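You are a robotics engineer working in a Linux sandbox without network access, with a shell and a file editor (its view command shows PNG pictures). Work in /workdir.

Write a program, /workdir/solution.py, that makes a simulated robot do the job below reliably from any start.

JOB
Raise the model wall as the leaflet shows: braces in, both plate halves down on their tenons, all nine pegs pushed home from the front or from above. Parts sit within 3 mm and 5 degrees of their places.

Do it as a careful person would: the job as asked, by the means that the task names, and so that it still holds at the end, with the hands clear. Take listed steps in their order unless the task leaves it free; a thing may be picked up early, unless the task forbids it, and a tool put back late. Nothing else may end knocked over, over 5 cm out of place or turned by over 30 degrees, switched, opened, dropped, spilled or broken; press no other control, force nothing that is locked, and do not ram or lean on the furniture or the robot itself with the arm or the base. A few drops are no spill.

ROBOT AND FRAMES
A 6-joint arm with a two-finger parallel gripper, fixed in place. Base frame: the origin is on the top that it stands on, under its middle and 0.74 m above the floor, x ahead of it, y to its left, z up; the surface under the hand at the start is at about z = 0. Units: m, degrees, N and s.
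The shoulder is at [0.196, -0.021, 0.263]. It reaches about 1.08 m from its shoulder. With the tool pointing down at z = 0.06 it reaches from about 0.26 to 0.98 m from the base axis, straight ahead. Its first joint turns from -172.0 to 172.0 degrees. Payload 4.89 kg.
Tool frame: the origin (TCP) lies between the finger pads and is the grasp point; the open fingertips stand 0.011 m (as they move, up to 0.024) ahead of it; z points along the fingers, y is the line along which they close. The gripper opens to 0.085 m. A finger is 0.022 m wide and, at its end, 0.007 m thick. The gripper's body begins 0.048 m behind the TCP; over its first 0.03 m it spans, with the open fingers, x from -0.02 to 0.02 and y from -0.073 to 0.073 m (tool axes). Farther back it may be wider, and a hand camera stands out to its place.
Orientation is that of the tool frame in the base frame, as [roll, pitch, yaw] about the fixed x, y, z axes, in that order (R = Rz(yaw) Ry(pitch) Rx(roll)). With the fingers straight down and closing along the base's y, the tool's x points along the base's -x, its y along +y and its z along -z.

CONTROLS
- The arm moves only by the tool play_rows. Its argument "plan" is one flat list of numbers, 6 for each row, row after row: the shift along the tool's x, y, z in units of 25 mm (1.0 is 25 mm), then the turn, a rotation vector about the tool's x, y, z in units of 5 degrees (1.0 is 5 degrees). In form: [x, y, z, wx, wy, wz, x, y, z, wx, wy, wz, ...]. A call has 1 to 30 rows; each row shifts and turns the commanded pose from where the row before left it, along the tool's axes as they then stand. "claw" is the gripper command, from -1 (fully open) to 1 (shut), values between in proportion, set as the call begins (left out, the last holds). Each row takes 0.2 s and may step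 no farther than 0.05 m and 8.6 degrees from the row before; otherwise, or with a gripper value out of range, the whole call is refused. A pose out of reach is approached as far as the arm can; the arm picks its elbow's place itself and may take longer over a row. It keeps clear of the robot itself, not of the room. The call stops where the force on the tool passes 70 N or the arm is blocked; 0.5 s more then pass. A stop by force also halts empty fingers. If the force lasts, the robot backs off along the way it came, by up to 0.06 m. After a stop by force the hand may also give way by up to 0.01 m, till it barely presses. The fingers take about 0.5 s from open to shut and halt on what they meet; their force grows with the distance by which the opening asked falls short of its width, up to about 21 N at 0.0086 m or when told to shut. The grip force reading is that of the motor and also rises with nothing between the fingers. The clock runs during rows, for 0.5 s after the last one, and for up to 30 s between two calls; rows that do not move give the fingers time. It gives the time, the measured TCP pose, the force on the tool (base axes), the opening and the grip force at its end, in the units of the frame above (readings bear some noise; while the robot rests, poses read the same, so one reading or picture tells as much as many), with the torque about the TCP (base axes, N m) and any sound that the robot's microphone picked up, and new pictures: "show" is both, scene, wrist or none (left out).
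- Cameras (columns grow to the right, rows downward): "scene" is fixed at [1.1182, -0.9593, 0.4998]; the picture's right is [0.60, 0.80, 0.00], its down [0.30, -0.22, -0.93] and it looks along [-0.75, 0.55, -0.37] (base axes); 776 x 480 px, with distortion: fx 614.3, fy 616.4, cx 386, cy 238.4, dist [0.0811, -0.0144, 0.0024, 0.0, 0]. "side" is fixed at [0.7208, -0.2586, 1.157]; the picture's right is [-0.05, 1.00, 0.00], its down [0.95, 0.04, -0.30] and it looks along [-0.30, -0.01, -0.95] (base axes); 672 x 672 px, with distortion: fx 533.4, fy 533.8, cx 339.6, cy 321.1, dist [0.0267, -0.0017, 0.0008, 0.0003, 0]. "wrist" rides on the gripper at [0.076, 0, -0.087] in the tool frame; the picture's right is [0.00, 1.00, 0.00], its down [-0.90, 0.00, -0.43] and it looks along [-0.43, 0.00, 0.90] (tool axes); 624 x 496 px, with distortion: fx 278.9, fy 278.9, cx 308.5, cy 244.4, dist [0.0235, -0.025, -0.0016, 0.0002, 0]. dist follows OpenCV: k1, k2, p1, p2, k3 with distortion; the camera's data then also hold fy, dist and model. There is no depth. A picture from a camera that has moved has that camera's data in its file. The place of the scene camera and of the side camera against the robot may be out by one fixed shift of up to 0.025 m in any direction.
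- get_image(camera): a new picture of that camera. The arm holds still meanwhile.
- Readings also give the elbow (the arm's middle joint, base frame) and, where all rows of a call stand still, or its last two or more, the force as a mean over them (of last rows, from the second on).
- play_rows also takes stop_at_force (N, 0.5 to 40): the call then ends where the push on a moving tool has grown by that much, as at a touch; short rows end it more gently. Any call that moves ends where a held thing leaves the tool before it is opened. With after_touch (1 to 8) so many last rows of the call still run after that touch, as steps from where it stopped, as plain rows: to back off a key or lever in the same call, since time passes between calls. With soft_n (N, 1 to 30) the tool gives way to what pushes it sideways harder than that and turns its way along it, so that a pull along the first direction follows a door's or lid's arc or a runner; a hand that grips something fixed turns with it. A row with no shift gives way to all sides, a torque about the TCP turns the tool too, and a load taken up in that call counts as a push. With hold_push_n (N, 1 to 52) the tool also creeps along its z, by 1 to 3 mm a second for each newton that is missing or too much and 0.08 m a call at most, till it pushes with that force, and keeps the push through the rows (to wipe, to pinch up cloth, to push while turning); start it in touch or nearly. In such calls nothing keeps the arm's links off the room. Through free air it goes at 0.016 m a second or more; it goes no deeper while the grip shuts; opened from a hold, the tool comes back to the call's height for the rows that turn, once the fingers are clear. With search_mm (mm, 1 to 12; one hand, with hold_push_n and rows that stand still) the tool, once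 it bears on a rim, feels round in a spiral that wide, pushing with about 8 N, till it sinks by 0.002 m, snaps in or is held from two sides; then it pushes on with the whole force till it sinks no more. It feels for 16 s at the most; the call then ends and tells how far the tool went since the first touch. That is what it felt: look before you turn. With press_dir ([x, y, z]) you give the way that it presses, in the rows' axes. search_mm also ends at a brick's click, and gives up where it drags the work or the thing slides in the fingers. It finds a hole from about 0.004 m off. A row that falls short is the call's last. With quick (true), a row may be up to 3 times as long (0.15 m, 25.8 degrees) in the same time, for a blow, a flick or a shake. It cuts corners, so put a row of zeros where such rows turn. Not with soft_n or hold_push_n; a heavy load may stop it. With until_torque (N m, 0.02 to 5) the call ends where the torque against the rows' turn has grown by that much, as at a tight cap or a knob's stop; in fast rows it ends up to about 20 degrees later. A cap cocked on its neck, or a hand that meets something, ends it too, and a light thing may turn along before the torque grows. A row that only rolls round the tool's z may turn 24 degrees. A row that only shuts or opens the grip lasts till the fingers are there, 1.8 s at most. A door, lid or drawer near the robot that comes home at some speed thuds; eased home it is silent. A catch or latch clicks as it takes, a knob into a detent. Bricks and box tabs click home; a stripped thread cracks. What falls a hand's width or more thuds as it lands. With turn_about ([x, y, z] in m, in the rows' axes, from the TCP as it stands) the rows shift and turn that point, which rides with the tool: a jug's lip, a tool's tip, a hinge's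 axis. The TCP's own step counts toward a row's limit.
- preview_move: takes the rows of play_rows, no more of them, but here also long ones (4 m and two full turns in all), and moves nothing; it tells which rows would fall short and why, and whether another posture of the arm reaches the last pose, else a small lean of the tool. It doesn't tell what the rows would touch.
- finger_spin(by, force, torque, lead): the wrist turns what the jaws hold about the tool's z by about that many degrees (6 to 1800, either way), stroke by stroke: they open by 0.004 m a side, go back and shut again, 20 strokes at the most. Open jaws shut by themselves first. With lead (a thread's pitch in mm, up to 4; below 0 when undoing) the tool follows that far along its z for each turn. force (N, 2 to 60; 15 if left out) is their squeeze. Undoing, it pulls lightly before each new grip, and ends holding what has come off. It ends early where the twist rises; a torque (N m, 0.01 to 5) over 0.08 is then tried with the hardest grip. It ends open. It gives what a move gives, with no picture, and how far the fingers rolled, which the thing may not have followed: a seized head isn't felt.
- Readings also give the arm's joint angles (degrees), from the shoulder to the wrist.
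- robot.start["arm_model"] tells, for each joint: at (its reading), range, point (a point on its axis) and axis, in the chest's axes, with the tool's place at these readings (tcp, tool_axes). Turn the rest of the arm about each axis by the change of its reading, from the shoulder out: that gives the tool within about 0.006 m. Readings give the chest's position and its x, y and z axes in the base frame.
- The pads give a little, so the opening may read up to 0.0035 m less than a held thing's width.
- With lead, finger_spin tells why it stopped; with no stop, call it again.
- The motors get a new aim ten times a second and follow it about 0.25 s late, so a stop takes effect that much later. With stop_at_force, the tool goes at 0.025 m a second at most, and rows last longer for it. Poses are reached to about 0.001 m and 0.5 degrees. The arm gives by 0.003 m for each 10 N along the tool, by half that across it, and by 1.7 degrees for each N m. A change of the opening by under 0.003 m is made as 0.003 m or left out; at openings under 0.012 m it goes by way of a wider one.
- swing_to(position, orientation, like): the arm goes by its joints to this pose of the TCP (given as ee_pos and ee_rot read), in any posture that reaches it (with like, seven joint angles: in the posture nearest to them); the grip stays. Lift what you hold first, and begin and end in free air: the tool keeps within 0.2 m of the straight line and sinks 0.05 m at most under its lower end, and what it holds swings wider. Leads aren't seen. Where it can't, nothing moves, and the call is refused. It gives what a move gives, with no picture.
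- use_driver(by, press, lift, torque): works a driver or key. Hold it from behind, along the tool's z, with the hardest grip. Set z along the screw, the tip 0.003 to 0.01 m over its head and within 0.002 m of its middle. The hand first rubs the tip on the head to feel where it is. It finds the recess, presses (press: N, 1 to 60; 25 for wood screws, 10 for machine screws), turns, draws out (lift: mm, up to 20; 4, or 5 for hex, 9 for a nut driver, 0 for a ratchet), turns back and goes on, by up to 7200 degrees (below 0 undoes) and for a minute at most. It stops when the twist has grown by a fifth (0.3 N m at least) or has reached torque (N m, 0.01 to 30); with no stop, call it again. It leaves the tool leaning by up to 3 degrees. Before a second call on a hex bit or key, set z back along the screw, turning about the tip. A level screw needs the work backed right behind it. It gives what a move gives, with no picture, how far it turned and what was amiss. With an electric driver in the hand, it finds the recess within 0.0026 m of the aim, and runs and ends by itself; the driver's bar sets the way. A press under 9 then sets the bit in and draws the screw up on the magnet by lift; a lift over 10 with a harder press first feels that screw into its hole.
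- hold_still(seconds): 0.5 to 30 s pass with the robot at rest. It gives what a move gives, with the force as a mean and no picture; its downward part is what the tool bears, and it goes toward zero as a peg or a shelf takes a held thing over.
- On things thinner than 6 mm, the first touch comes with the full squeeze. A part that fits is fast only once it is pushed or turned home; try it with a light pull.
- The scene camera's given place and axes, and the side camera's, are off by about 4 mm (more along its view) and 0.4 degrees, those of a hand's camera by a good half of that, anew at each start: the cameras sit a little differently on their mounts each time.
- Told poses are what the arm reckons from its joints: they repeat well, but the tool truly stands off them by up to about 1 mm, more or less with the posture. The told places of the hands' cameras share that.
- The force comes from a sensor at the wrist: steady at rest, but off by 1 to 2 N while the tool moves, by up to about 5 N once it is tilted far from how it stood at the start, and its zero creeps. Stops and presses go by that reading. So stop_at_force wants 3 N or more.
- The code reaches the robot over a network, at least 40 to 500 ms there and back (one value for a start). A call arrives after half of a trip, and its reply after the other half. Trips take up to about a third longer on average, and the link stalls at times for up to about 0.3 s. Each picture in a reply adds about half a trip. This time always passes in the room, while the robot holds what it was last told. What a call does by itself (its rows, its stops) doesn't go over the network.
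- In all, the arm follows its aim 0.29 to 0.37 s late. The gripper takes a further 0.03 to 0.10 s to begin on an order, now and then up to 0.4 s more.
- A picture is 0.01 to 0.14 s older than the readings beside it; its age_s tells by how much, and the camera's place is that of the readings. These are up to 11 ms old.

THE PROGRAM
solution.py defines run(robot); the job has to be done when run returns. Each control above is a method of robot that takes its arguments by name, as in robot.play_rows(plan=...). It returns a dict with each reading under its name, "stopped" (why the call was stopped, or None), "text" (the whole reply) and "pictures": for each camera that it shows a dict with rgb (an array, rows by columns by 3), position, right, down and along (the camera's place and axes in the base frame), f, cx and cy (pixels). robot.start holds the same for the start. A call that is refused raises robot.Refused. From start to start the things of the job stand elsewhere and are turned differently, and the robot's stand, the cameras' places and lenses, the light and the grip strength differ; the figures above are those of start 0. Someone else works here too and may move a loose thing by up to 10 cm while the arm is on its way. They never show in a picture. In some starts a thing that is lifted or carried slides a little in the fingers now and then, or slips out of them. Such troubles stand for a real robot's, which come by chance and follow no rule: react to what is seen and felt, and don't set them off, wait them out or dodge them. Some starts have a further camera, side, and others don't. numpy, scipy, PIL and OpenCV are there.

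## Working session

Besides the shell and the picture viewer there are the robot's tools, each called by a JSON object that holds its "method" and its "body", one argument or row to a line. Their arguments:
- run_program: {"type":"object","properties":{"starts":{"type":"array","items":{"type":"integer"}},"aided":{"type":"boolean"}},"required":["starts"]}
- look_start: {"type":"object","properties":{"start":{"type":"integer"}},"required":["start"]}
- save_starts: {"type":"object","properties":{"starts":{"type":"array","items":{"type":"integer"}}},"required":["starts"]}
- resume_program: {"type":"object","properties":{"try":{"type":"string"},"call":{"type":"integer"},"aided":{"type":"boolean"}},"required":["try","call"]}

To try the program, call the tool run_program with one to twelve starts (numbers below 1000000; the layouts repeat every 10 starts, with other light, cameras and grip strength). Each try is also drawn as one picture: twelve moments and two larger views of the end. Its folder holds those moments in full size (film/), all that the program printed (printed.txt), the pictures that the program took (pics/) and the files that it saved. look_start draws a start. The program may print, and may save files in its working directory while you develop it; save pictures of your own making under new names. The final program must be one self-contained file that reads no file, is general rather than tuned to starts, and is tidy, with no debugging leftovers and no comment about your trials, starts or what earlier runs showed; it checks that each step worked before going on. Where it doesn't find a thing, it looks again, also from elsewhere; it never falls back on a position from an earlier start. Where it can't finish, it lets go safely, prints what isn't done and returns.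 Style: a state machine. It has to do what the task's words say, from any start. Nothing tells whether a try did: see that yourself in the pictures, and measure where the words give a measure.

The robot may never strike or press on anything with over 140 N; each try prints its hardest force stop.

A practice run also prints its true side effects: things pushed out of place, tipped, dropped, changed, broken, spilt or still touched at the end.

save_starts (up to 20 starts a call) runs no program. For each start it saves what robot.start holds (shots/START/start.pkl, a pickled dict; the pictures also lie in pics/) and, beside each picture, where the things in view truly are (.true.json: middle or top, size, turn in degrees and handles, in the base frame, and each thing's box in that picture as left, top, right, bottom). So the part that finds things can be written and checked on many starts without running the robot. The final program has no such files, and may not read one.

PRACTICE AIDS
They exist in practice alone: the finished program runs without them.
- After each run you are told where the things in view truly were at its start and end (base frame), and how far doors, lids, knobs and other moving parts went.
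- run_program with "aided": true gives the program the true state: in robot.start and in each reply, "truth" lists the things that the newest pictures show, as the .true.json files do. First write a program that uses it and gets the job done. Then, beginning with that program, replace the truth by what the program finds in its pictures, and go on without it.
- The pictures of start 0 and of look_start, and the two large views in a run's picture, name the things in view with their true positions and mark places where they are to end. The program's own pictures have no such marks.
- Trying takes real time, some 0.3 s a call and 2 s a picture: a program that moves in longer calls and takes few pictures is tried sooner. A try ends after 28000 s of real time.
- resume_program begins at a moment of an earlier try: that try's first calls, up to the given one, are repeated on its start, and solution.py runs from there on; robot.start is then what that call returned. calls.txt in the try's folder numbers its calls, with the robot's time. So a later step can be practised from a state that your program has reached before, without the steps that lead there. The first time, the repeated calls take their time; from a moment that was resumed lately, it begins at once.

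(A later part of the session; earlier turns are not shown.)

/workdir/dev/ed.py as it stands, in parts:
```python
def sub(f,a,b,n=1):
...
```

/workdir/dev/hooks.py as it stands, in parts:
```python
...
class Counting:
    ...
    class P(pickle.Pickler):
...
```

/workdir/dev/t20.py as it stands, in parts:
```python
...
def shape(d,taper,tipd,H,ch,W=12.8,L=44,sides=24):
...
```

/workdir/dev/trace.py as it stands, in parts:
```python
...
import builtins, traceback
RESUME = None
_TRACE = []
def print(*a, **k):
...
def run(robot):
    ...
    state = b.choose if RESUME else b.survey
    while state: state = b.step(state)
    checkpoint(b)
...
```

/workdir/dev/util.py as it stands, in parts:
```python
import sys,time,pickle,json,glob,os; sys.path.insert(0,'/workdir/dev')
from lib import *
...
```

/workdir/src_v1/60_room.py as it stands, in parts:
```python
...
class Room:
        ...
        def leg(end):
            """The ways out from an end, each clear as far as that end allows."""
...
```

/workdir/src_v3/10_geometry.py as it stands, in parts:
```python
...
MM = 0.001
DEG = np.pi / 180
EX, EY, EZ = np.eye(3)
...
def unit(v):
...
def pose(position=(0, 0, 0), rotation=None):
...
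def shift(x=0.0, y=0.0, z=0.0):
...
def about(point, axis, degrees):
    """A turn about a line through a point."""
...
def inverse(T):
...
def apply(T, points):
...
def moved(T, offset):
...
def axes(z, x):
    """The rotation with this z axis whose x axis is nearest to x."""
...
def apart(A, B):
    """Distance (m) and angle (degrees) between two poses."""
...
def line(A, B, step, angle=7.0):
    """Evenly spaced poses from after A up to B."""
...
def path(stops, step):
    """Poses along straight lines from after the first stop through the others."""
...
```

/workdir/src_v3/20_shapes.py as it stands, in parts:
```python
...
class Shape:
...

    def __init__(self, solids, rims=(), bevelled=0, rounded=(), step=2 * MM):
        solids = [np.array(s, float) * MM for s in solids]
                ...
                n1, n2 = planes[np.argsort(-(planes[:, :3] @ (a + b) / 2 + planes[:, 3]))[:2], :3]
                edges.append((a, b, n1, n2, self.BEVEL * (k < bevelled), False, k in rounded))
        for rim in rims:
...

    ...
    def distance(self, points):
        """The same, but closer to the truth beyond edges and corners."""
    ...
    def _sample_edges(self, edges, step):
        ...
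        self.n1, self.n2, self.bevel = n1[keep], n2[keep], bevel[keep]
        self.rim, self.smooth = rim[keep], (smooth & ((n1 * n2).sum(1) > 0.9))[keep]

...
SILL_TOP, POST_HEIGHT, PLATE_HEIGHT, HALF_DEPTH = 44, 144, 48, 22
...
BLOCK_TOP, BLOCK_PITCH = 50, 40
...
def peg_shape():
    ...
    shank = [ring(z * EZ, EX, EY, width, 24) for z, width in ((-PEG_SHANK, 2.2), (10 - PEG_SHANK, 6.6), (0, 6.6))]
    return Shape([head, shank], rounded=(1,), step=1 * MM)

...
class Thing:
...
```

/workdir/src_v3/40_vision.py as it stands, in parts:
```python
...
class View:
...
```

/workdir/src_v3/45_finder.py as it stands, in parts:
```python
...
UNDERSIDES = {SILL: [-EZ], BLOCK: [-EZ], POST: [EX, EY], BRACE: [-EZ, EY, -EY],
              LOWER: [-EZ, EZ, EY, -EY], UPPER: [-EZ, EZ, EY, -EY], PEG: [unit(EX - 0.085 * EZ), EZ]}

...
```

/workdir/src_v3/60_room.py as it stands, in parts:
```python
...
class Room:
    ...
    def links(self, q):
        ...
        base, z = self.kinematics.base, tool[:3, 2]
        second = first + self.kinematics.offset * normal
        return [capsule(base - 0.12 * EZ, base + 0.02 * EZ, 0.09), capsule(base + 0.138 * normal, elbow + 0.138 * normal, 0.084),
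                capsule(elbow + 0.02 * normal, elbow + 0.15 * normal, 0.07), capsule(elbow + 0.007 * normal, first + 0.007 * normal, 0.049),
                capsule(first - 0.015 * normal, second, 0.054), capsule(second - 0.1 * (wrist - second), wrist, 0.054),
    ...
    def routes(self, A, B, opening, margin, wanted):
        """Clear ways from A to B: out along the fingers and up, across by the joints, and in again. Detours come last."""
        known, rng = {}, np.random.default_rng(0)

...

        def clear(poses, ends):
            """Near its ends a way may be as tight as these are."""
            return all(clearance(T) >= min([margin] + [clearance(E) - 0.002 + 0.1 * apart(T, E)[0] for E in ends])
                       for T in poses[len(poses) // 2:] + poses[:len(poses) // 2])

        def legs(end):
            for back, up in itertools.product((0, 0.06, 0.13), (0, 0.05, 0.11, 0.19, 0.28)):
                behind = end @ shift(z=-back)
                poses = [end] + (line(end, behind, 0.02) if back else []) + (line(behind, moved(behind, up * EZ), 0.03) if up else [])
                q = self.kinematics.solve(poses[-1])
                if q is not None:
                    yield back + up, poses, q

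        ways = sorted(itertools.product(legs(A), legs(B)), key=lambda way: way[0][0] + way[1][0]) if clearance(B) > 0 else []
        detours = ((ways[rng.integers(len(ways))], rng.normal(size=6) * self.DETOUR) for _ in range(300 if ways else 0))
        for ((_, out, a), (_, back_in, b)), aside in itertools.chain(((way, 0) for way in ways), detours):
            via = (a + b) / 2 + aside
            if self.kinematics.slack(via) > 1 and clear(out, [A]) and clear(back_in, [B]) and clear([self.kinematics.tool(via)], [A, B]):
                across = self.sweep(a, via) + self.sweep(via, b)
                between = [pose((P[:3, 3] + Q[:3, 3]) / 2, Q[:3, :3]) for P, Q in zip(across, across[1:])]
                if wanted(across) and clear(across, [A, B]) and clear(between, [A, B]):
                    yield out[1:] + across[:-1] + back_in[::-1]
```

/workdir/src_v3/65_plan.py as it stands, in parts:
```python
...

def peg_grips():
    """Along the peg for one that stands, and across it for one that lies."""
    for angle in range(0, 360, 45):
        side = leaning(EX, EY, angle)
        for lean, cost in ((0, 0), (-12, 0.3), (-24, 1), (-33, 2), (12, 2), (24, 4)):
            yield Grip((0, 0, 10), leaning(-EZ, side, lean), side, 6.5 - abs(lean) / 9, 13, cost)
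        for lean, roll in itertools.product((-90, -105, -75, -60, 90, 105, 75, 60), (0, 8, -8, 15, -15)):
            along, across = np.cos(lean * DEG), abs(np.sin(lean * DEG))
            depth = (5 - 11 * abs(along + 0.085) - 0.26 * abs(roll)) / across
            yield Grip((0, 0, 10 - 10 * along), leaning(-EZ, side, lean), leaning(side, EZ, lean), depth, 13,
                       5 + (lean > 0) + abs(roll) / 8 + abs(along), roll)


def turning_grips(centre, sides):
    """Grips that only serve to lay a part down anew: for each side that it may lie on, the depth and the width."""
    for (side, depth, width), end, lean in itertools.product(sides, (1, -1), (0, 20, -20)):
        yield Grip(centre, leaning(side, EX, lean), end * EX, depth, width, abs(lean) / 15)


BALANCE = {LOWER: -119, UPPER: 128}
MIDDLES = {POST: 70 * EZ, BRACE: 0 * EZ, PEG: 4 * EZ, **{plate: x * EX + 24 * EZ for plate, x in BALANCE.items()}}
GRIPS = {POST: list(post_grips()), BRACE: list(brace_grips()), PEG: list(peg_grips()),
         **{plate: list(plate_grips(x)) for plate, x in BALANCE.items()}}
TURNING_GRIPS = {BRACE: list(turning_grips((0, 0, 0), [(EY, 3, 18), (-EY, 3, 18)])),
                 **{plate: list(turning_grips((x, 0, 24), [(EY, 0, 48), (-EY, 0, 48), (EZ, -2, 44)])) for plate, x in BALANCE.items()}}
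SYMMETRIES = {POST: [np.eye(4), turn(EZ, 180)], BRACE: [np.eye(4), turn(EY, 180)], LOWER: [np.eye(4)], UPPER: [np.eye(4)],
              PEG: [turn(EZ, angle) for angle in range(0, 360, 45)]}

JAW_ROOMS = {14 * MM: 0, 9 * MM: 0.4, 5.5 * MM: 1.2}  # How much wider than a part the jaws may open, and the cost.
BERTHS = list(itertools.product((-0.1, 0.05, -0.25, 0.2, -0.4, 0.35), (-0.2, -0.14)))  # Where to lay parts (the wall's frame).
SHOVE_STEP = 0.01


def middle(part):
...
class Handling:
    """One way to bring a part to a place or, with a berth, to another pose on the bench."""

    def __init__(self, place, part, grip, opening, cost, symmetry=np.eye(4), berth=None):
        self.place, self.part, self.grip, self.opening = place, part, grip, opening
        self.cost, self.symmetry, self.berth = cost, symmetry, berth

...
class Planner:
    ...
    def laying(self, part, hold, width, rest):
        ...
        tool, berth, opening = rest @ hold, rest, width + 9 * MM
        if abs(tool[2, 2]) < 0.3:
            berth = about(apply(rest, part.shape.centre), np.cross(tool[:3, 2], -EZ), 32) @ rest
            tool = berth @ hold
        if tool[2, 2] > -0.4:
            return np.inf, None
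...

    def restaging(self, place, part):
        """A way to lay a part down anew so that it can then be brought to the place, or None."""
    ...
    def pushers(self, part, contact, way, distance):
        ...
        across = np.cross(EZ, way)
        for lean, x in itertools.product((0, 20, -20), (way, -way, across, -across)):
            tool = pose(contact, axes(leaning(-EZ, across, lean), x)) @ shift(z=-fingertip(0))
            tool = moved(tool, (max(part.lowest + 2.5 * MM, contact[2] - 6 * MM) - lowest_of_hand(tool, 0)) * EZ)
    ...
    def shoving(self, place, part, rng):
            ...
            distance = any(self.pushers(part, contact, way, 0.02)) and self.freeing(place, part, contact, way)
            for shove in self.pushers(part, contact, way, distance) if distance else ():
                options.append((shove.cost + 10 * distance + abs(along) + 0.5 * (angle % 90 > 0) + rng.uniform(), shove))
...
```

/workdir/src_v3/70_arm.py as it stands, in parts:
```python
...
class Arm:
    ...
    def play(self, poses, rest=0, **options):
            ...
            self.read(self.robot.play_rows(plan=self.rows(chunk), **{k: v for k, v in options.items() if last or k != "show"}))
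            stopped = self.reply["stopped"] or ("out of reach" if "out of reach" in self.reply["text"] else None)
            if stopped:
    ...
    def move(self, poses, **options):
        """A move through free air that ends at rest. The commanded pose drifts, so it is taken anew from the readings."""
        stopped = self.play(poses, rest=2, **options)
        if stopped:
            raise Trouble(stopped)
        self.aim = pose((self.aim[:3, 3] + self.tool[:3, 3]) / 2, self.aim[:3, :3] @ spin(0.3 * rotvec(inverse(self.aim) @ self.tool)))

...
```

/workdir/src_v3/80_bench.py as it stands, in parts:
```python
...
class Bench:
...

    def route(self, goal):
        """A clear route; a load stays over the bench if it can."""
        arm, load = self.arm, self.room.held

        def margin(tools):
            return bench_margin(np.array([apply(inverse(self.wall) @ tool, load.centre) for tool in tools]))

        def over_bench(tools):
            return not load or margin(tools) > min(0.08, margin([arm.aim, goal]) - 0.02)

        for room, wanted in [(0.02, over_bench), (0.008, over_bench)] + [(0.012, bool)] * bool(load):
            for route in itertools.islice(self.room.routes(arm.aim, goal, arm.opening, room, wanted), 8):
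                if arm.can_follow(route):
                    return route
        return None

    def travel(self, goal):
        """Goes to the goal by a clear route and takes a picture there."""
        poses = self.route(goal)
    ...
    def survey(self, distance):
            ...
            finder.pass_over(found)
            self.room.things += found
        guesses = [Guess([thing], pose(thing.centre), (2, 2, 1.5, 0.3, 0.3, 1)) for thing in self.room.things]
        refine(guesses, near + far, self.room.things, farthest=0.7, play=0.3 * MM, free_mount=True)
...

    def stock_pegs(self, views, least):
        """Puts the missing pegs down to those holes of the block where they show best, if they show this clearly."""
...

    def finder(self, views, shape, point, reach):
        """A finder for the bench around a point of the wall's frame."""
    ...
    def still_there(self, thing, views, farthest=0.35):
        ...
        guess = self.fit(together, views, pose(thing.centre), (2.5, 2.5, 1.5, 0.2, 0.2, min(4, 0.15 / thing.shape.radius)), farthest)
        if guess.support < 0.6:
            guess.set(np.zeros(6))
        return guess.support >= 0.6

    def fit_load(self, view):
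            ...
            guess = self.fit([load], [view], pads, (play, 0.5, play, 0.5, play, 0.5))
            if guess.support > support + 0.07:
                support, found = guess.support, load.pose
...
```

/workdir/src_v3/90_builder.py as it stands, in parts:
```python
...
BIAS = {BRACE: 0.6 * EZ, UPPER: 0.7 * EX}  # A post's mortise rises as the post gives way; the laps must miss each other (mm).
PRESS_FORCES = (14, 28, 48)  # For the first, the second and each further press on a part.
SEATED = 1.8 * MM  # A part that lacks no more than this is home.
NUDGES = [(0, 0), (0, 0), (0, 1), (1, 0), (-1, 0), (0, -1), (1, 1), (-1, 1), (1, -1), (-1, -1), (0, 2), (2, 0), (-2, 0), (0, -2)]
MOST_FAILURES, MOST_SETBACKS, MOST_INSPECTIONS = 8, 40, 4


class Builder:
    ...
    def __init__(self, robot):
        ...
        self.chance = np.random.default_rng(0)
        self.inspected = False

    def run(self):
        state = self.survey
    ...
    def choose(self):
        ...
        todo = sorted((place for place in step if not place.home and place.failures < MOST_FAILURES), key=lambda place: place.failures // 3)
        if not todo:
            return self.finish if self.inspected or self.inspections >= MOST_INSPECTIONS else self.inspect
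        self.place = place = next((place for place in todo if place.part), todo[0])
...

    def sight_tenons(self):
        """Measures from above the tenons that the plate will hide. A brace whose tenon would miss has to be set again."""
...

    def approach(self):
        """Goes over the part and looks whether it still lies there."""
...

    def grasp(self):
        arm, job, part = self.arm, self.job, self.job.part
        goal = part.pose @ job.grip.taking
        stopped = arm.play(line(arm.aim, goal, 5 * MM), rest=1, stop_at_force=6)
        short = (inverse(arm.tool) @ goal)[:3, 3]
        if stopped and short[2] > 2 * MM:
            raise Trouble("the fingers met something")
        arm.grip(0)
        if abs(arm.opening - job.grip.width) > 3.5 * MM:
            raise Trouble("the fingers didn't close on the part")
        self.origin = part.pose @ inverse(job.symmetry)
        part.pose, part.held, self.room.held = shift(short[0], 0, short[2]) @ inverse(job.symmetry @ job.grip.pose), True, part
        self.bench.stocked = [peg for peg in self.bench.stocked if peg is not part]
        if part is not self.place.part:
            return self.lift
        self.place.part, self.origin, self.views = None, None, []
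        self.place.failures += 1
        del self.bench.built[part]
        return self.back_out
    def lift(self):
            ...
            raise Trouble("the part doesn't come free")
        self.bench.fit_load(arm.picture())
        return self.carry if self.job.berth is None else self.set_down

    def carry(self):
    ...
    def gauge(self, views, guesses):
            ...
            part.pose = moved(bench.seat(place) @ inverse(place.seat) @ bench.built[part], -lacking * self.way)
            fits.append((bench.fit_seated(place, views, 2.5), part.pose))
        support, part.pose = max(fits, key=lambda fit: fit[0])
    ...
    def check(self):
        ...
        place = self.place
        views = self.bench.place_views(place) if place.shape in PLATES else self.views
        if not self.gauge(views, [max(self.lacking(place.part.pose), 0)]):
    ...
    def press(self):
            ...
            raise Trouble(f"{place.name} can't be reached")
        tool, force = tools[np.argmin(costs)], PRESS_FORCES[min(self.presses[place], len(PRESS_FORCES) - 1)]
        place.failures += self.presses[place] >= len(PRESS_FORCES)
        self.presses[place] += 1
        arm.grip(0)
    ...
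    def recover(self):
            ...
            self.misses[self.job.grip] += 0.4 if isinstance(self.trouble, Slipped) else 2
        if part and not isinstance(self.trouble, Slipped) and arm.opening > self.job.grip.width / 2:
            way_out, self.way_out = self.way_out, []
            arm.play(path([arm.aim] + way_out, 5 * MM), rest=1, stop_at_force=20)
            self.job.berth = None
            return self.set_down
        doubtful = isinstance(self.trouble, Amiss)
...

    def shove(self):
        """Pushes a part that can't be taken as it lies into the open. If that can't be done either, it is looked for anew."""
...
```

```bash
cd /workdir && export OMP_NUM_THREADS=1 OPENBLAS_NUM_THREADS=1 && cat > /tmp/e.py <<'EOF'
import sys; sys.path.insert(0,'/workdir/dev')
from ed import *
# shapes: the facets of a peg's head hardly show
sub('20_shapes.py',"""        self.rim, self.smooth = rim[keep], (smooth & ((n1 * n2).sum(1) > 0.9))[keep]""",
"""        self.rim, self.smooth = rim[keep], (smooth & (((n1 * n2).sum(1) > 0.9) | (np.abs(tangent[:, 2]) > 0.9)))[keep]""")
sub('20_shapes.py',"rounded=(1,), step=1 * MM","rounded=True, step=1 * MM")
sub('20_shapes.py',"bevelled=0, rounded=(), step","bevelled=0, rounded=False, step")
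sub('20_shapes.py',"False, k in rounded))","False, rounded))")
sub('45_finder.py',"PEG: [unit(EX - 0.085 * EZ), EZ]}","PEG: [unit(EX - 0.085 * EZ)]}")
# room
sub('60_room.py',"capsule(elbow + 0.007 * normal, first + 0.007 * normal, 0.049),","capsule(elbow + 0.007 * normal, stub + 0.007 * normal, 0.053),")
sub('60_room.py',"        second = first + self.kinematics.offset * normal\n","        second, stub = first + self.kinematics.offset * normal, first + 0.032 * unit(first - elbow)\n")
between('60_room.py',"        def legs(end):",None,'''        def legs(end):
            for back, up, aside in itertools.product((0, 0.06, 0.13), (0, 0.05, 0.11, 0.19, 0.28), (0 * EX, EX, EY, -EX, -EY)):
                behind = end @ shift(z=-back)
                poses = [end] + (line(end, behind, 0.02) if back else [])
                poses += line(behind, moved(behind, up * (EZ + 0.3 * aside)), 0.03) if up else []
                q = self.kinematics.solve(poses[-1])
                if q is not None and (up or not aside.any()):
                    yield back + up + 0.5 * aside.any(), poses, q

        def open_ways():
            for (_, out, a), (_, back_in, b) in sorted(itertools.product(legs(A), legs(B)), key=lambda way: way[0][0] + way[1][0]):
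                if clear(out, [A]) and clear(back_in, [B]):
                    ways.append((out, a, back_in, b))
                    yield ways[-1], 0

        def detours():
            for _ in range(300 if ways else 0):
                yield ways[rng.integers(len(ways))], rng.normal(size=6) * self.DETOUR

        for (out, a, back_in, b), aside in itertools.chain(itertools.islice(open_ways(), 250), detours()) if clearance(B) > 0 else ():
            via = (a + b) / 2 + aside
            if self.kinematics.slack(via) > 1 and clear([self.kinematics.tool(via)], [A, B]):
                across = self.sweep(a, via) + self.sweep(via, b)
                between = [pose((P[:3, 3] + Q[:3, 3]) / 2, Q[:3, :3]) for P, Q in zip(across, across[1:])]
                if wanted(across) and clear(across, [A, B]) and clear(between, [A, B]):
                    yield out[1:] + across[:-1] + back_in[::-1]
''')
sub('60_room.py',"        known, rng = {}, np.random.default_rng(0)","        known, ways, rng = {}, [], np.random.default_rng(0)")
between('60_room.py',"        def clear(poses, ends):","        def legs",'''        def clear(poses, ends):
            """Near its ends a way may be as tight as these are."""
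            return all(clearance(T) >= min([margin] + [clearance(E) - 0.002 + 0.1 * apart(T, E)[0] for E in ends])
                       for T in poses[len(poses) // 2:] + poses[:len(poses) // 2])

''')
sub('60_room.py',"""        def open_ways():
            for (_, out, a), (_, back_in, b) in sorted(itertools.product(legs(A), legs(B)), key=lambda way: way[0][0] + way[1][0]):
                if clear(out, [A]) and clear(back_in, [B]):""","""        def opens(leg):
            if id(leg) not in known:
                known[id(leg)] = clear(leg, leg[:1])
            return known[id(leg)]

        def open_ways():
            for (_, out, a), (_, back_in, b) in sorted(itertools.product(legs(A), legs(B)), key=lambda way: way[0][0] + way[1][0]):
                if opens(out) and opens(back_in):""")
# arm
sub('70_arm.py',"""self.reply["stopped"] or ("out of reach" if "out of reach" in self.reply["text"] else None)""",
"""self.reply["stopped"] or next((words for words in ("out of reach", "leant on something") if words in self.reply["text"]), None)""")
sub('70_arm.py',"""        stopped = self.play(poses, rest=2, **options)
        if stopped:
            raise Trouble(stopped)
""","""        way = [self.aim, *poses]
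        stopped = self.play(poses, rest=2, **options)
        if stopped:
            reached = np.argmin([apart(T, self.tool)[0] for T in way])
            self.play(path([self.aim] + way[max(reached - 2, 0):reached][::-1], 0.01), rest=1)
            raise Trouble(stopped)
""")
# plan
between('65_plan.py',"def peg_grips","BALANCE =",'''def peg_grips():
    """Along the peg for one that stands, and across its head for one that lies."""
    for angle in range(0, 360, 45):
        side = leaning(EX, EY, angle)
        for lean, cost in ((0, 0), (-12, 0.3), (-24, 1), (-33, 2), (12, 2), (24, 4)):
            yield Grip((0, 0, 10), leaning(-EZ, side, lean), side, 6.5 - abs(lean) / 9, 13, cost)
        for lean, roll in itertools.product((-90, -105, -75, -60, 90, 105, 75, 60), (0, 8, -8, 15, -15)):
            along, across = np.cos(lean * DEG), abs(np.sin(lean * DEG))
            depth = (5 - 11 * abs(along + 0.085) - 0.26 * abs(roll)) / across
            yield Grip((0, 0, 10 - 10 * along), leaning(-EZ, side, lean), leaning(side, EZ, lean), depth, 13,
                       5 + (lean > 0) + abs(roll) / 8 + abs(along), roll)


def stray_peg_grips():
    """By the shank or by both ends, for a peg whose head lies too close to something."""
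    for angle, end in itertools.product(range(0, 360, 45), (1, -1)):
        side = leaning(EX, EY, angle)
        for lean in (0, 15, -15, 30, -30):
            yield Grip((0, 0, -20), leaning(side, EZ, lean - 5), end * EZ, 3 - abs(lean) / 5.2, 6.6, 7 + abs(lean) / 15)
        for aside, lean in itertools.product((0, 6, -6), (0, 15, -15)):
            across = np.cross(EZ, side)
            yield Grip(aside * across - 13 * EZ, leaning(side, across, lean), end * across, 1.5 - abs(lean) / 5, 62, 8 + abs(aside) / 6 + abs(lean) / 10)


def turning_grips(centre, sides):
    """Grips that only serve to lay a part down anew: for each side that it may lie on, the depth and the width."""
    for (side, depth, width), end, lean in itertools.product(sides, (1, -1), (0, 20, -20)):
        yield Grip(centre, leaning(side, EX, lean), end * EX, depth, width, abs(lean) / 15)


''')
sub('65_plan.py',"[(EY, 3, 18), (-EY, 3, 18)])),","[(EY, -4, 18), (-EY, -4, 18)])), PEG: list(stray_peg_grips()),")
sub('65_plan.py',"SHOVE_STEP = 0.01\n","SHOVE_STEP = 0.01\nSTOCK_DEPTH = 22 * MM  # How far a peg is put into the block; it drops the rest.\n")
sub('65_plan.py',"""        if abs(tool[2, 2]) < 0.3:
            berth = about(apply(rest, part.shape.centre), np.cross(tool[:3, 2], -EZ), 32) @ rest
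            tool = berth @ hold
""","""        for tilt in (32, 37, 42) if abs(tool[2, 2]) < 0.3 else ():
            berth = about(apply(rest, part.shape.centre), np.cross((rest @ hold)[:3, 2], -EZ), tilt) @ rest
            tool = berth @ hold
            if lowest_of_hand(tool, opening) > Thing(part.shape, berth).lowest - 1 * MM:
                break
""")
sub('65_plan.py','''    def restaging(self, place, part):''','''    def restocking(self, place, part, holes):
        """A way to stand a stray peg in one of these holes of the block, or None."""
        def options():
            for take in sorted((take for take in self.takes(place, part) if take.grip in GRIPS[PEG]), key=lambda take: take.cost)[:8]:
                for hole, symmetry in itertools.product(holes, SYMMETRIES[PEG]):
                    berth = hole @ symmetry @ shift(z=PEG_SHANK * MM - STOCK_DEPTH)
                    tool = berth @ take.grip.pose
                    cost = self.difficulty([tool, tool @ shift(z=-0.05), moved(tool, 0.045 * EZ)], take.grip.width + 9 * MM, part)
                    if cost < np.inf:
                        yield Handling(place, part, take.grip, take.opening, take.cost + cost, berth=berth, hole=hole)

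        return min(itertools.islice(options(), 150), key=lambda option: option.cost, default=None)

    def pinching(self):
        """The tool's pose for pinching the lap from above, or None."""
        top = self.wall @ shift(z=(SILL_TOP + POST_HEIGHT + PLATE_HEIGHT) * MM)
        grips = [Grip((0, 0, 0), leaning(-EZ, EX, lean), end * EX, 36, 44, abs(lean) / 20) for lean in (0, 20, -20) for end in (1, -1)]
        costs = [grip.cost + self.difficulty([top @ grip.pose, top @ grip.pose @ shift(z=-0.06)], LAP_OPENING, None) for grip in grips]
        return top @ grips[np.argmin(costs)].pose if min(costs) < np.inf else None

    def restaging(self, place, part):''')
sub('65_plan.py',"STOCK_DEPTH =","LAP_OPENING = 66 * MM\nSTOCK_DEPTH =")
sub('65_plan.py','''to another pose on the bench."""

    def __init__(self, place, part, grip, opening, cost, symmetry=np.eye(4), berth=None):''','''to another pose on the bench or in a hole of the block."""

    def __init__(self, place, part, grip, opening, cost, symmetry=np.eye(4), berth=None, hole=None):''')
sub('65_plan.py',"self.cost, self.symmetry, self.berth = cost, symmetry, berth","self.cost, self.symmetry, self.berth, self.hole = cost, symmetry, berth, hole")
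sub('65_plan.py',"""        for lean, x in itertools.product((0, 20, -20), (way, -way, across, -across)):
            tool = pose(contact, axes(leaning(-EZ, across, lean), x)) @ shift(z=-fingertip(0))""",
"""        leans = [(0, 0)] + list(itertools.product((20, 40), range(0, 360, 45)))
        for (lean, bearing), x in itertools.product(leans, (way, -way, across, -across)):
            tool = pose(contact, axes(leaning(-EZ, leaning(way, across, bearing), lean), x)) @ shift(z=-fingertip(0))""")
sub('65_plan.py',"for shove in self.pushers(part, contact, way, distance) if distance else ():","for shove in itertools.islice(self.pushers(part, contact, way, distance), 4) if distance else ():")
# bench
between('80_bench.py',"    def route(self, goal):","    def travel",'''    def route(self, goal):
        """A clear route; a load stays over the bench, and off the wall, if it can."""
        arm, load = self.arm, self.room.held

        def margins(tools):
            points = np.array([apply(inverse(self.wall) @ tool, load.centre) for tool in tools])
            return np.array([bench_margin(points), SILL.distance(points * (1, 1, 0)).min()])

        def keeping(count):
            return lambda tools: not load or (margins(tools) > np.minimum(0.08, margins([arm.aim, goal]) - 0.02))[:count].all()

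        for room, kept in [(0.02, 2), (0.02, 1), (0.008, 1), (0.012, 0)] if load else [(0.02, 0), (0.008, 0)]:
            for route in itertools.islice(self.room.routes(arm.aim, goal, arm.opening, room, keeping(kept)), 8):
                if arm.can_follow(route):
                    return route
        return None

''')
between('80_bench.py',"    def stock_pegs","    def finder",'''    def free_holes(self):
        """The poses that a peg would have in the block's empty holes."""
        holes = itertools.product((-BLOCK_PITCH, 0, BLOCK_PITCH), (-BLOCK_PITCH, 0, BLOCK_PITCH), [BLOCK_TOP])
        poses = [block.pose @ pose(np.array(hole) * MM) for hole in holes for block in self.loose(BLOCK)]
        return [T for T in poses if not any(overlap(Thing(PEG, T), peg, 0.0) for peg in self.loose(PEG))]

    def stock_pegs(self, views, least):
        """Puts the missing pegs down to those holes of the block where they show best, if they show this clearly."""
        shown = {peg: self.standing(peg, views) for peg in (Thing(PEG, hole) for hole in self.free_holes())}
        found = [peg for peg in sorted(shown, key=shown.get, reverse=True)[:self.missing().count(PEG)] if shown[peg] >= least]
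        self.stocked += found
        self.room.things += found

    def review(self, views):
        """Brings the larger loose things that these views show up to date, and forgets those that are gone."""
        for thing in self.loose():
            others = [other for other in self.room.things if other is not thing]
            showing = [view for view in views if view.sees(apply(thing.pose, thing.shape.outline), others).mean() > 0.6]
            if showing and thing.shape is not PEG and not self.still_there(thing, [max(showing, key=lambda view: view.worth(thing))], 0.7):
                self.forget(thing)

''')
sub('80_bench.py',"""        self.room.things += found
        if found and shape is BLOCK:""","""        for thing in found:
            thing.pose = flat(thing) if shape is PEG and thing.centre[2] < 10 * MM else thing.pose
        self.room.things += found
        if found and shape is BLOCK:""")
sub('80_bench.py',"""        if guess.support < 0.6:
            guess.set(np.zeros(6))
        return guess.support >= 0.6""","""        there = guess.support >= (0.45 if thing.shape is PEG else 0.6)
        if not there:
            guess.set(np.zeros(6))
        return there""")
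sub('80_bench.py',"            if guess.support > support + 0.07:","            if guess.support > support + 0.07 and guess.samples > 36:")
# builder
sub('90_builder.py',"MOST_FAILURES, MOST_SETBACKS, MOST_INSPECTIONS = 8, 40, 4\n","MOST_FAILURES, MOST_SETBACKS, MOST_INSPECTIONS = 12, 50, 5\nMOST_SECONDS = 7200\n")
sub('90_builder.py',"        self.inspected = False\n\n    def run","        self.inspected = self.squared = False\n\n    def run")
between('90_builder.py',"        if not todo:\n","    def sight_tenons",'''        if not todo or self.arm.reply["t"] > MOST_SECONDS:
            return self.finish if self.inspected or self.inspections >= MOST_INSPECTIONS else self.inspect
        self.place = place = next((place for place in todo if place.part), todo[0])
        self.job, self.spot, self.inspected = None, None, False
        if place.part and place.shape is not BRACE and self.presses[place] < len(PRESS_FORCES):
            return self.press
        if place.shape is PEG and place.way[2] and not self.squared:
            return self.square
        self.job = self.planner.best(place, [place.part]) if place.part else self.plan([p for p in todo if not p.part])
        if not self.job:
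            return self.shove
        self.place = self.job.place
        self.place.failures += self.job.berth is not None
        return self.sight_tenons if place.shape in PLATES and self.job.berth is None and not place.part else self.approach

    def plan(self, todo):
        """The first that can be done: a part as the kit offers it, a stray peg back to its block, any part, a part laid anew."""
        planner, place, bench = self.planner, todo[0], self.bench
        parts = list(filter(planner.uncovered, bench.loose(place.shape)))
        strays = [part for part in parts if part not in bench.stocked]

        def jobs():
            if place.shape is POST:
                yield planner.first(todo, parts)
            if place.shape is PEG:
                yield planner.best(place, [part for part in parts if part not in strays])
                yield from (planner.restocking(place, part, bench.free_holes()) for part in strays)
            yield planner.best(place, parts)
            yield from (planner.restaging(place, part) for part in strays)

        return next(filter(None, jobs()), None)

''')
sub('90_builder.py','''    def approach(self):''','''    def square(self):
        """Pinches the lap, so that the plate halves come into line and their holes meet."""
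        arm, tool = self.arm, self.planner.pinching()
        self.squared = True
        if tool is not None:
            arm.grip(LAP_OPENING)
            self.bench.travel(tool @ shift(z=-HOVER))
            if arm.play(line(arm.aim, tool, 5 * MM), rest=1, stop_at_force=6) and apart(arm.tool, tool)[0] > 4 * MM:
                raise Trouble("the fingers met something")
            arm.grip(0)
            self.squared = arm.opening < (2 * HALF_DEPTH + 1.5) * MM
            self.withdraw()
        if not self.squared:
            raise Trouble("the plate halves don't come into line")
        return self.choose

    def approach(self):''')
between('90_builder.py',"    def grasp(self):","        self.origin = part.pose @",'''    def grasp(self):
        """Closes on the part. A lying peg is so low that the fingertips first feel for what it lies on."""
        arm, job, part = self.arm, self.job, self.job.part
        goal = part.pose @ job.grip.taking
        lying = part.shape is PEG and part not in self.bench.stocked and part is not self.place.part
        stopped = arm.play(line(arm.aim, moved(goal, 3 * MM * lying * EZ), 5 * MM), rest=1, stop_at_force=6)
        if stopped and (inverse(arm.tool) @ goal)[2, 3] > (6 if lying else 2) * MM:
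            raise Trouble("the fingers met something")
        if lying:
            arm.feed(-EZ, 9 * MM, 3)
            arm.play([arm.tool], rest=1)
        short = (inverse(arm.tool) @ goal)[:3, 3] * (not lying)
        arm.grip(0)
        if abs(arm.opening - job.grip.width) > 3.5 * MM:
            if lying:
                self.bench.forget(part)
            raise Trouble("the fingers didn't close on the part")
''')
sub('90_builder.py',"        self.place.failures += 1\n        del self.bench.built[part]","        self.place.failures += 1\n        del self.bench.built[part], self.presses[self.place]")
sub('90_builder.py',"        return self.carry if self.job.berth is None else self.set_down","        return self.carry if self.job.berth is None else self.set_down if self.job.hole is None else self.restock")
sub('90_builder.py',"""        self.bench.fit_load(arm.picture())
        lacking = self.lacking(part.at(arm.tool))
        if lacking < (8 * MM + 1.5 * MM * self.refusals[True] if place.shape is PEG else 3 * MM):""",
"""        with contextlib.suppress(Trouble):  # The joint may hide most of the part by now.
            self.bench.fit_load(arm.picture())
        lacking = self.lacking(part.at(arm.tool))
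        if lacking < (min(8 + 1.5 * self.refusals[True], 16) if place.shape is PEG else 3) * MM:""")
sub('90_builder.py',"""            fits.append((bench.fit_seated(place, views, 2.5), part.pose))""","""            support = bench.fit_seated(place, views, 2.5)
            fits.append((support * (self.lacking(part.pose) > -4 * MM), part.pose))""")
sub('90_builder.py',"views = self.bench.place_views(place) if place.shape in PLATES else self.views","views = self.bench.place_views(place) if place.shape in PLATES or self.presses[place] > 1 else self.views")
sub('90_builder.py',"""PRESS_FORCES[min(self.presses[place], len(PRESS_FORCES) - 1)]
        place.failures += self.presses[place] >= len(PRESS_FORCES)
""","""PRESS_FORCES[self.presses[place]]
""")
sub('90_builder.py',"# For the first, the second and each further press on a part.","# If none of these gets a part home, it is drawn out and set again.")
sub('90_builder.py',"""        if part and not isinstance(self.trouble, Slipped) and arm.opening > self.job.grip.width / 2:""",
"""        self.squared &= isinstance(self.trouble, Slipped)
        arm.play([], rest=2)
        if part and arm.opening > self.job.grip.width / 2:""")
sub('90_builder.py',"            self.job.berth = None\n","            self.job.berth = self.job.hole = None\n")
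sub('90_builder.py','''    def shove(self):''','''    def restock(self):
        """Stands the held peg in the block, where it can be taken like the others."""
        arm, bench, peg, block = self.arm, self.bench, self.room.held, self.bench.loose(BLOCK)[0]
        berth, hole = (inverse(block.pose) @ T for T in (self.job.berth, self.job.hole))
        self.way_out = []
        view = bench.travel(moved(self.job.berth @ inverse(peg.pose), 0.045 * EZ))
        bench.fit_load(view)
        if not bench.still_there(block, [view]):
            raise Trouble("the block has been moved")
        goal = block.pose @ berth @ inverse(peg.pose)
        self.way_out = [arm.aim]
        arm.settle(moved(goal, (STOCK_DEPTH + 3 * MM) * EZ), apply(peg.pose, -PEG_SHANK * MM * EZ)[None], -EZ)
        arm.feed(-EZ, STOCK_DEPTH + 3 * MM, 4)
        if arm.tool[2, 3] - goal[2, 3] > 6 * MM:
            raise Trouble("the peg doesn't go into the block")
        peg.pose, peg.held, self.room.held = block.pose @ hole, False, None
        bench.stocked.append(peg)
        self.withdraw(peg)
        return self.choose

    def shove(self):''')
# dev: a cap on real time
sub('/workdir/dev/trace.py',"    while state: state = b.step(state)","    while state and time.time() - t0 < REAL_CAP: state = b.step(state)\n    if state: print('## cut off by the dev cap')")
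sub('/workdir/dev/trace.py',"RESUME = None","RESUME = None\nREAL_CAP = 4500")
EOF
python3 /tmp/e.py && ./build.sh && (python3 dev/t3.py 0 1 2 3 4 > /tmp/a.txt & python3 dev/t3.py 5 6 7 8 9 > /tmp/b.txt; wait; cat /tmp/a.txt /tmp/b.txt)
```

```text
layout 0 21 mit 4.0 s30/2 z[7,0,-7] | let 1.7 s31/23 z[-6,0,-8] | the right post NONE | br1 1.1 | br2 1.0 | br3 1.4 | br4 2.2 | lof 0.0 | upf 1.3 | pe1 2.1 | pe2 1.4 | pe3 2.4 | pe4 1.7 | pe5 1.6 | pe6 1.7 | pe7 2.2 | pe8 2.2 | pe9 2.5
layout 1 22 rit 0.5 s32/15 z[7,0,-7] | let 1.6 s37/26 z[-7,0,-7] | mit 2.6 s30/8 z[6,0,-8] | br1 0.8 | br2 0.9 | br3 0.9 | br4 2.2 | lof 0.0 | upf 0.2 | pe1 0.8 | pe2 0.9 | pe3 1.5 | pe4 1.0 | pe5 1.3 | pe6 1.4 | pe7 1.4 | pe8 1.5 | pe9 2.2
layout 2 23 let 0.6 s22/26 z[-7,0,-7] | mit 4.9 s35/6 z[7,0,-7] | rit 0.9 s39/11 z[8,0,-6] | br1 0.7 | br2 2.3 | br3 2.8 | br4 3.7 | lof 0.0 | upf 0.7 | pe1 0.8 | pe2 0.9 | pe3 1.5 | pe4 1.0 | pe5 1.3 | pe6 1.4 | pe7 1.4 | pe8 1.4 | pe9 1.8
layout 3 19 rit 0.7 s24/15 z[7,0,-7] | mit 2.0 s35/6 z[7,0,-7] | let 1.7 s27/27 z[-6,0,-8] | br1 0.6 | br2 0.7 | br3 1.3 | br4 2.8 | lof 0.0 | upf 0.2 | pe1 0.9 | pe2 1.3 | pe3 1.6 | pe4 1.4 | pe5 1.4 | pe6 1.5 | pe7 2.0 | pe8 2.2 | pe9 2.3
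layout 4 20 let 0.7 s27/23 z[-7,0,-7] | mit 1.9 s32/10 z[-9,0,-5] | rit 0.5 s32/18 z[7,0,-7] | br1 0.7 | br2 0.8 | br3 0.9 | br4 1.3 | lof 0.0 | upf 0.2 | pe1 0.6 | pe2 0.7 | pe3 0.8 | pe4 0.8 | pe5 0.8 | pe6 0.8 | pe7 0.9 | pe8 0.9 | pe9 1.3
layout 5 19 let 0.7 s33/13 z[-7,0,-7] | rit 0.7 s39/12 z[8,0,-6] | mit 1.9 s28/15 z[6,0,-8] | br1 0.5 | br2 0.9 | br3 2.1 | br4 2.3 | lof 0.0 | upf 0.2 | pe1 0.7 | pe2 0.8 | pe3 0.8 | pe4 0.8 | pe5 0.9 | pe6 0.9 | pe7 1.1 | pe8 1.3 | pe9 1.4
layout 6 20 rit 0.5 s32/15 z[7,0,-7] | let 2.9 s30/26 z[-7,0,-7] | mit 2.6 s32/8 z[6,0,-8] | br1 0.9 | br2 0.9 | br3 1.0 | br4 1.9 | lof 0.0 | upf 0.2 | pe1 1.0 | pe2 1.3 | pe3 1.6 | pe4 1.4 | pe5 1.4 | pe6 1.6 | pe7 1.9 | pe8 2.2 | pe9 2.3
layout 7 20 rit 0.5 s33/15 z[7,0,-7] | let 1.2 s20/26 z[-7,0,-7] | mit 2.7 s32/8 z[6,0,-8] | br1 0.8 | br2 0.7 | br3 0.9 | br4 0.8 | lof 0.0 | upf 0.2 | pe1 1.1 | pe2 1.4 | pe3 1.6 | pe4 1.4 | pe5 1.5 | pe6 1.6 | pe7 2.2 | pe8 2.2 | pe9 2.4
layout 8 20 let 0.4 s35/23 z[-7,0,-7] | rit 0.4 s33/18 z[7,0,-7] | mit 1.8 s36/6 z[-7,0,-7] | br1 0.6 | br2 0.9 | br3 1.0 | br4 2.6 | lof 0.0 | upf 0.2 | pe1 0.6 | pe2 0.7 | pe3 0.9 | pe4 0.8 | pe5 0.8 | pe6 0.8 | pe7 0.9 | pe8 0.9 | pe9 1.3
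layout 9 19 rit 1.4 s23/15 z[7,0,-7] | mit 2.0 s33/6 z[7,0,-7] | let 1.6 s30/27 z[-6,0,-8] | br1 0.8 | br2 0.9 | br3 2.2 | br4 2.7 | lof 0.0 | upf 0.2 | pe1 0.8 | pe2 1.0 | pe3 1.5 | pe4 1.3 | pe5 1.4 | pe6 1.4 | pe7 1.5 | pe8 1.6 | pe9 2.2
```

```bash
cd /workdir; ls; wc -l src/*.py; cat dev/mk.sh; cat dev/drops.py; cat dev/t3.py
```

```text
__pycache__
build.sh
dev
pics
runs
shots
solution.py
src
src_v1
src_v2
src_v3
start0
v
    93 src/10_geometry.py
   196 src/20_shapes.py
    43 src/30_hand.py
   277 src/40_vision.py
   165 src/45_finder.py
    74 src/50_kinematics.py
   176 src/60_room.py
   369 src/65_plan.py
   112 src/70_arm.py
   286 src/80_bench.py
   445 src/90_builder.py
  2236 total
#!/bin/bash
# dev/mk.sh [state.pkl] [extra.py]: traced build
cd /workdir; ./build.sh dev/hooks.py dev/trace.py $2
[ -n "$1" ] && echo "RESUME = '/workdir/$1'" >> solution.py
python3 -c "import solution"

# ---- dev: forced drops, to exercise the recovery
DROP_P = {POST: 0.3, BRACE: 0.3, LOWER: 0.55, UPPER: 0.55, PEG: 0.35}
DROP = dict(left=None, rng=None, count=collections.Counter())
_play = Arm.play
def _dplay(self, poses, rest=0, **options):
    poses = list(poses)
    if DROP['left'] is not None and BUILDER[0].room.held and poses:
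        gone = np.cumsum([apart(A, B)[0] for A, B in zip([self.aim] + poses, poses)])
        if gone[-1] > DROP['left']:
            k = int(np.searchsorted(gone, DROP['left'])) + 1
            DROP['left'] = None
            _play(self, poses[:k])
            part = BUILDER[0].room.held
            print('    DROP', NAMES[part.shape], 'at', inwall(part.at(self.tool)))
            claw = np.interp(self.opening + 9 * MM, (0, 7.9 * MM, 47.2 * MM, 71.9 * MM, FULL_OPENING), (1, 0.8, -0.1, -0.7, -1))
            try: _play(self, poses[k:k + 1], rest=3, claw=float(claw))
            except Slipped: pass
            self.grip(0)
            raise Slipped('dropped on purpose')
        DROP['left'] -= gone[-1]
    return _play(self, poses, rest, **options)
Arm.play = _dplay
_tstep0 = Builder.step
def _dstep(self, state):
    if DROP['rng'] is None: DROP['rng'] = np.random.default_rng(int(self.arm.robot.start['pictures']['wrist']['rgb'].astype(int).sum()))
    if state.__name__ == 'lift' and self.job.berth is None:
        shape = self.room.held.shape
        if DROP['rng'].uniform() < DROP_P[shape] and DROP['count'][shape] < (5 if shape is PEG else 2):
            DROP['left'] = DROP['rng'].uniform(0.02, 0.32); DROP['count'][shape] += 1
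    elif state.__name__ != 'carry': DROP['left'] = None
    r = _tstep0(self, state)
    if state.__name__ == 'search' and TRUTH[0] and self.bench.wall is not None:
        W = inverse(self.bench.wall)
        for t in TRUTH[0]:
            if 'centre' in t:
                c = apply(W, np.array(t['centre'], float))
                near = min([np.linalg.norm(apply(W, o.centre) - c) for o in self.room.things])
                if near > 0.008: print('    truth unmatched', t['name'], np.round(c / MM), t.get('yaw'), 'nearest %.0f' % (near / MM))
    return r
Builder.step = _dstep
_print = print
def print(*a, **k):
    if str(a[0]).startswith(('Setback', '##   [')): a = (' ' + a[0],) + a[1:]
    _print(*a, **k)
from util import *
s=pickle.load(open('shots/0/start.pkl','rb')); K=Kinematics(s)
L=pickle.load(open('dev/layouts.pkl','rb'))
for lay in map(int,sys.argv[1:]):
    room=Room(K); room.things=[Thing(SH[k],T) for k,T in L[lay]]; W=room.things[0].pose; B=room.things[1].pose
    room.things+=[Thing(PEG,B@shift(i*.04,j*.04,.05)) for i in(-1,0,1) for j in (-1,0,1)]
    room.fixtures.append(Thing(LEAFLET,W)); pl=Planner(room,W,collections.Counter())
    used=[]; out=[]; t0=time.time(); P=sum(leaflet(),[])
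    while P:
        p=P[0]; parts=[t for t in room.things if t.shape is p.shape and t not in used]
        h=pl.first([x for x in P if x.shape is POST],parts) if p.shape is POST else pl.best(p,parts)
        if not h: out.append(p.name+' NONE'); P.remove(p); continue
        p=h.place; P.remove(p); used.append(h.part); T=W@p.seat@h.symmetry@h.grip.pose; G=h.part.pose@h.grip.pose; Tw=inverse(W)@T
        out.append(f"{p.name.replace("the ","")[:2]}{p.name[-1]} {h.cost:.1f}"+(f" s{K.slack(K.solve(G)):.0f}/{K.slack(K.solve(T)):.0f} z{np.round(Tw[:3,2]*10).astype(int).tolist()}".replace(', ',',') if p.shape is POST else ''))
        h.part.pose=W@p.seat
    print('layout',lay,round(time.time()-t0),' | '.join(out))
```

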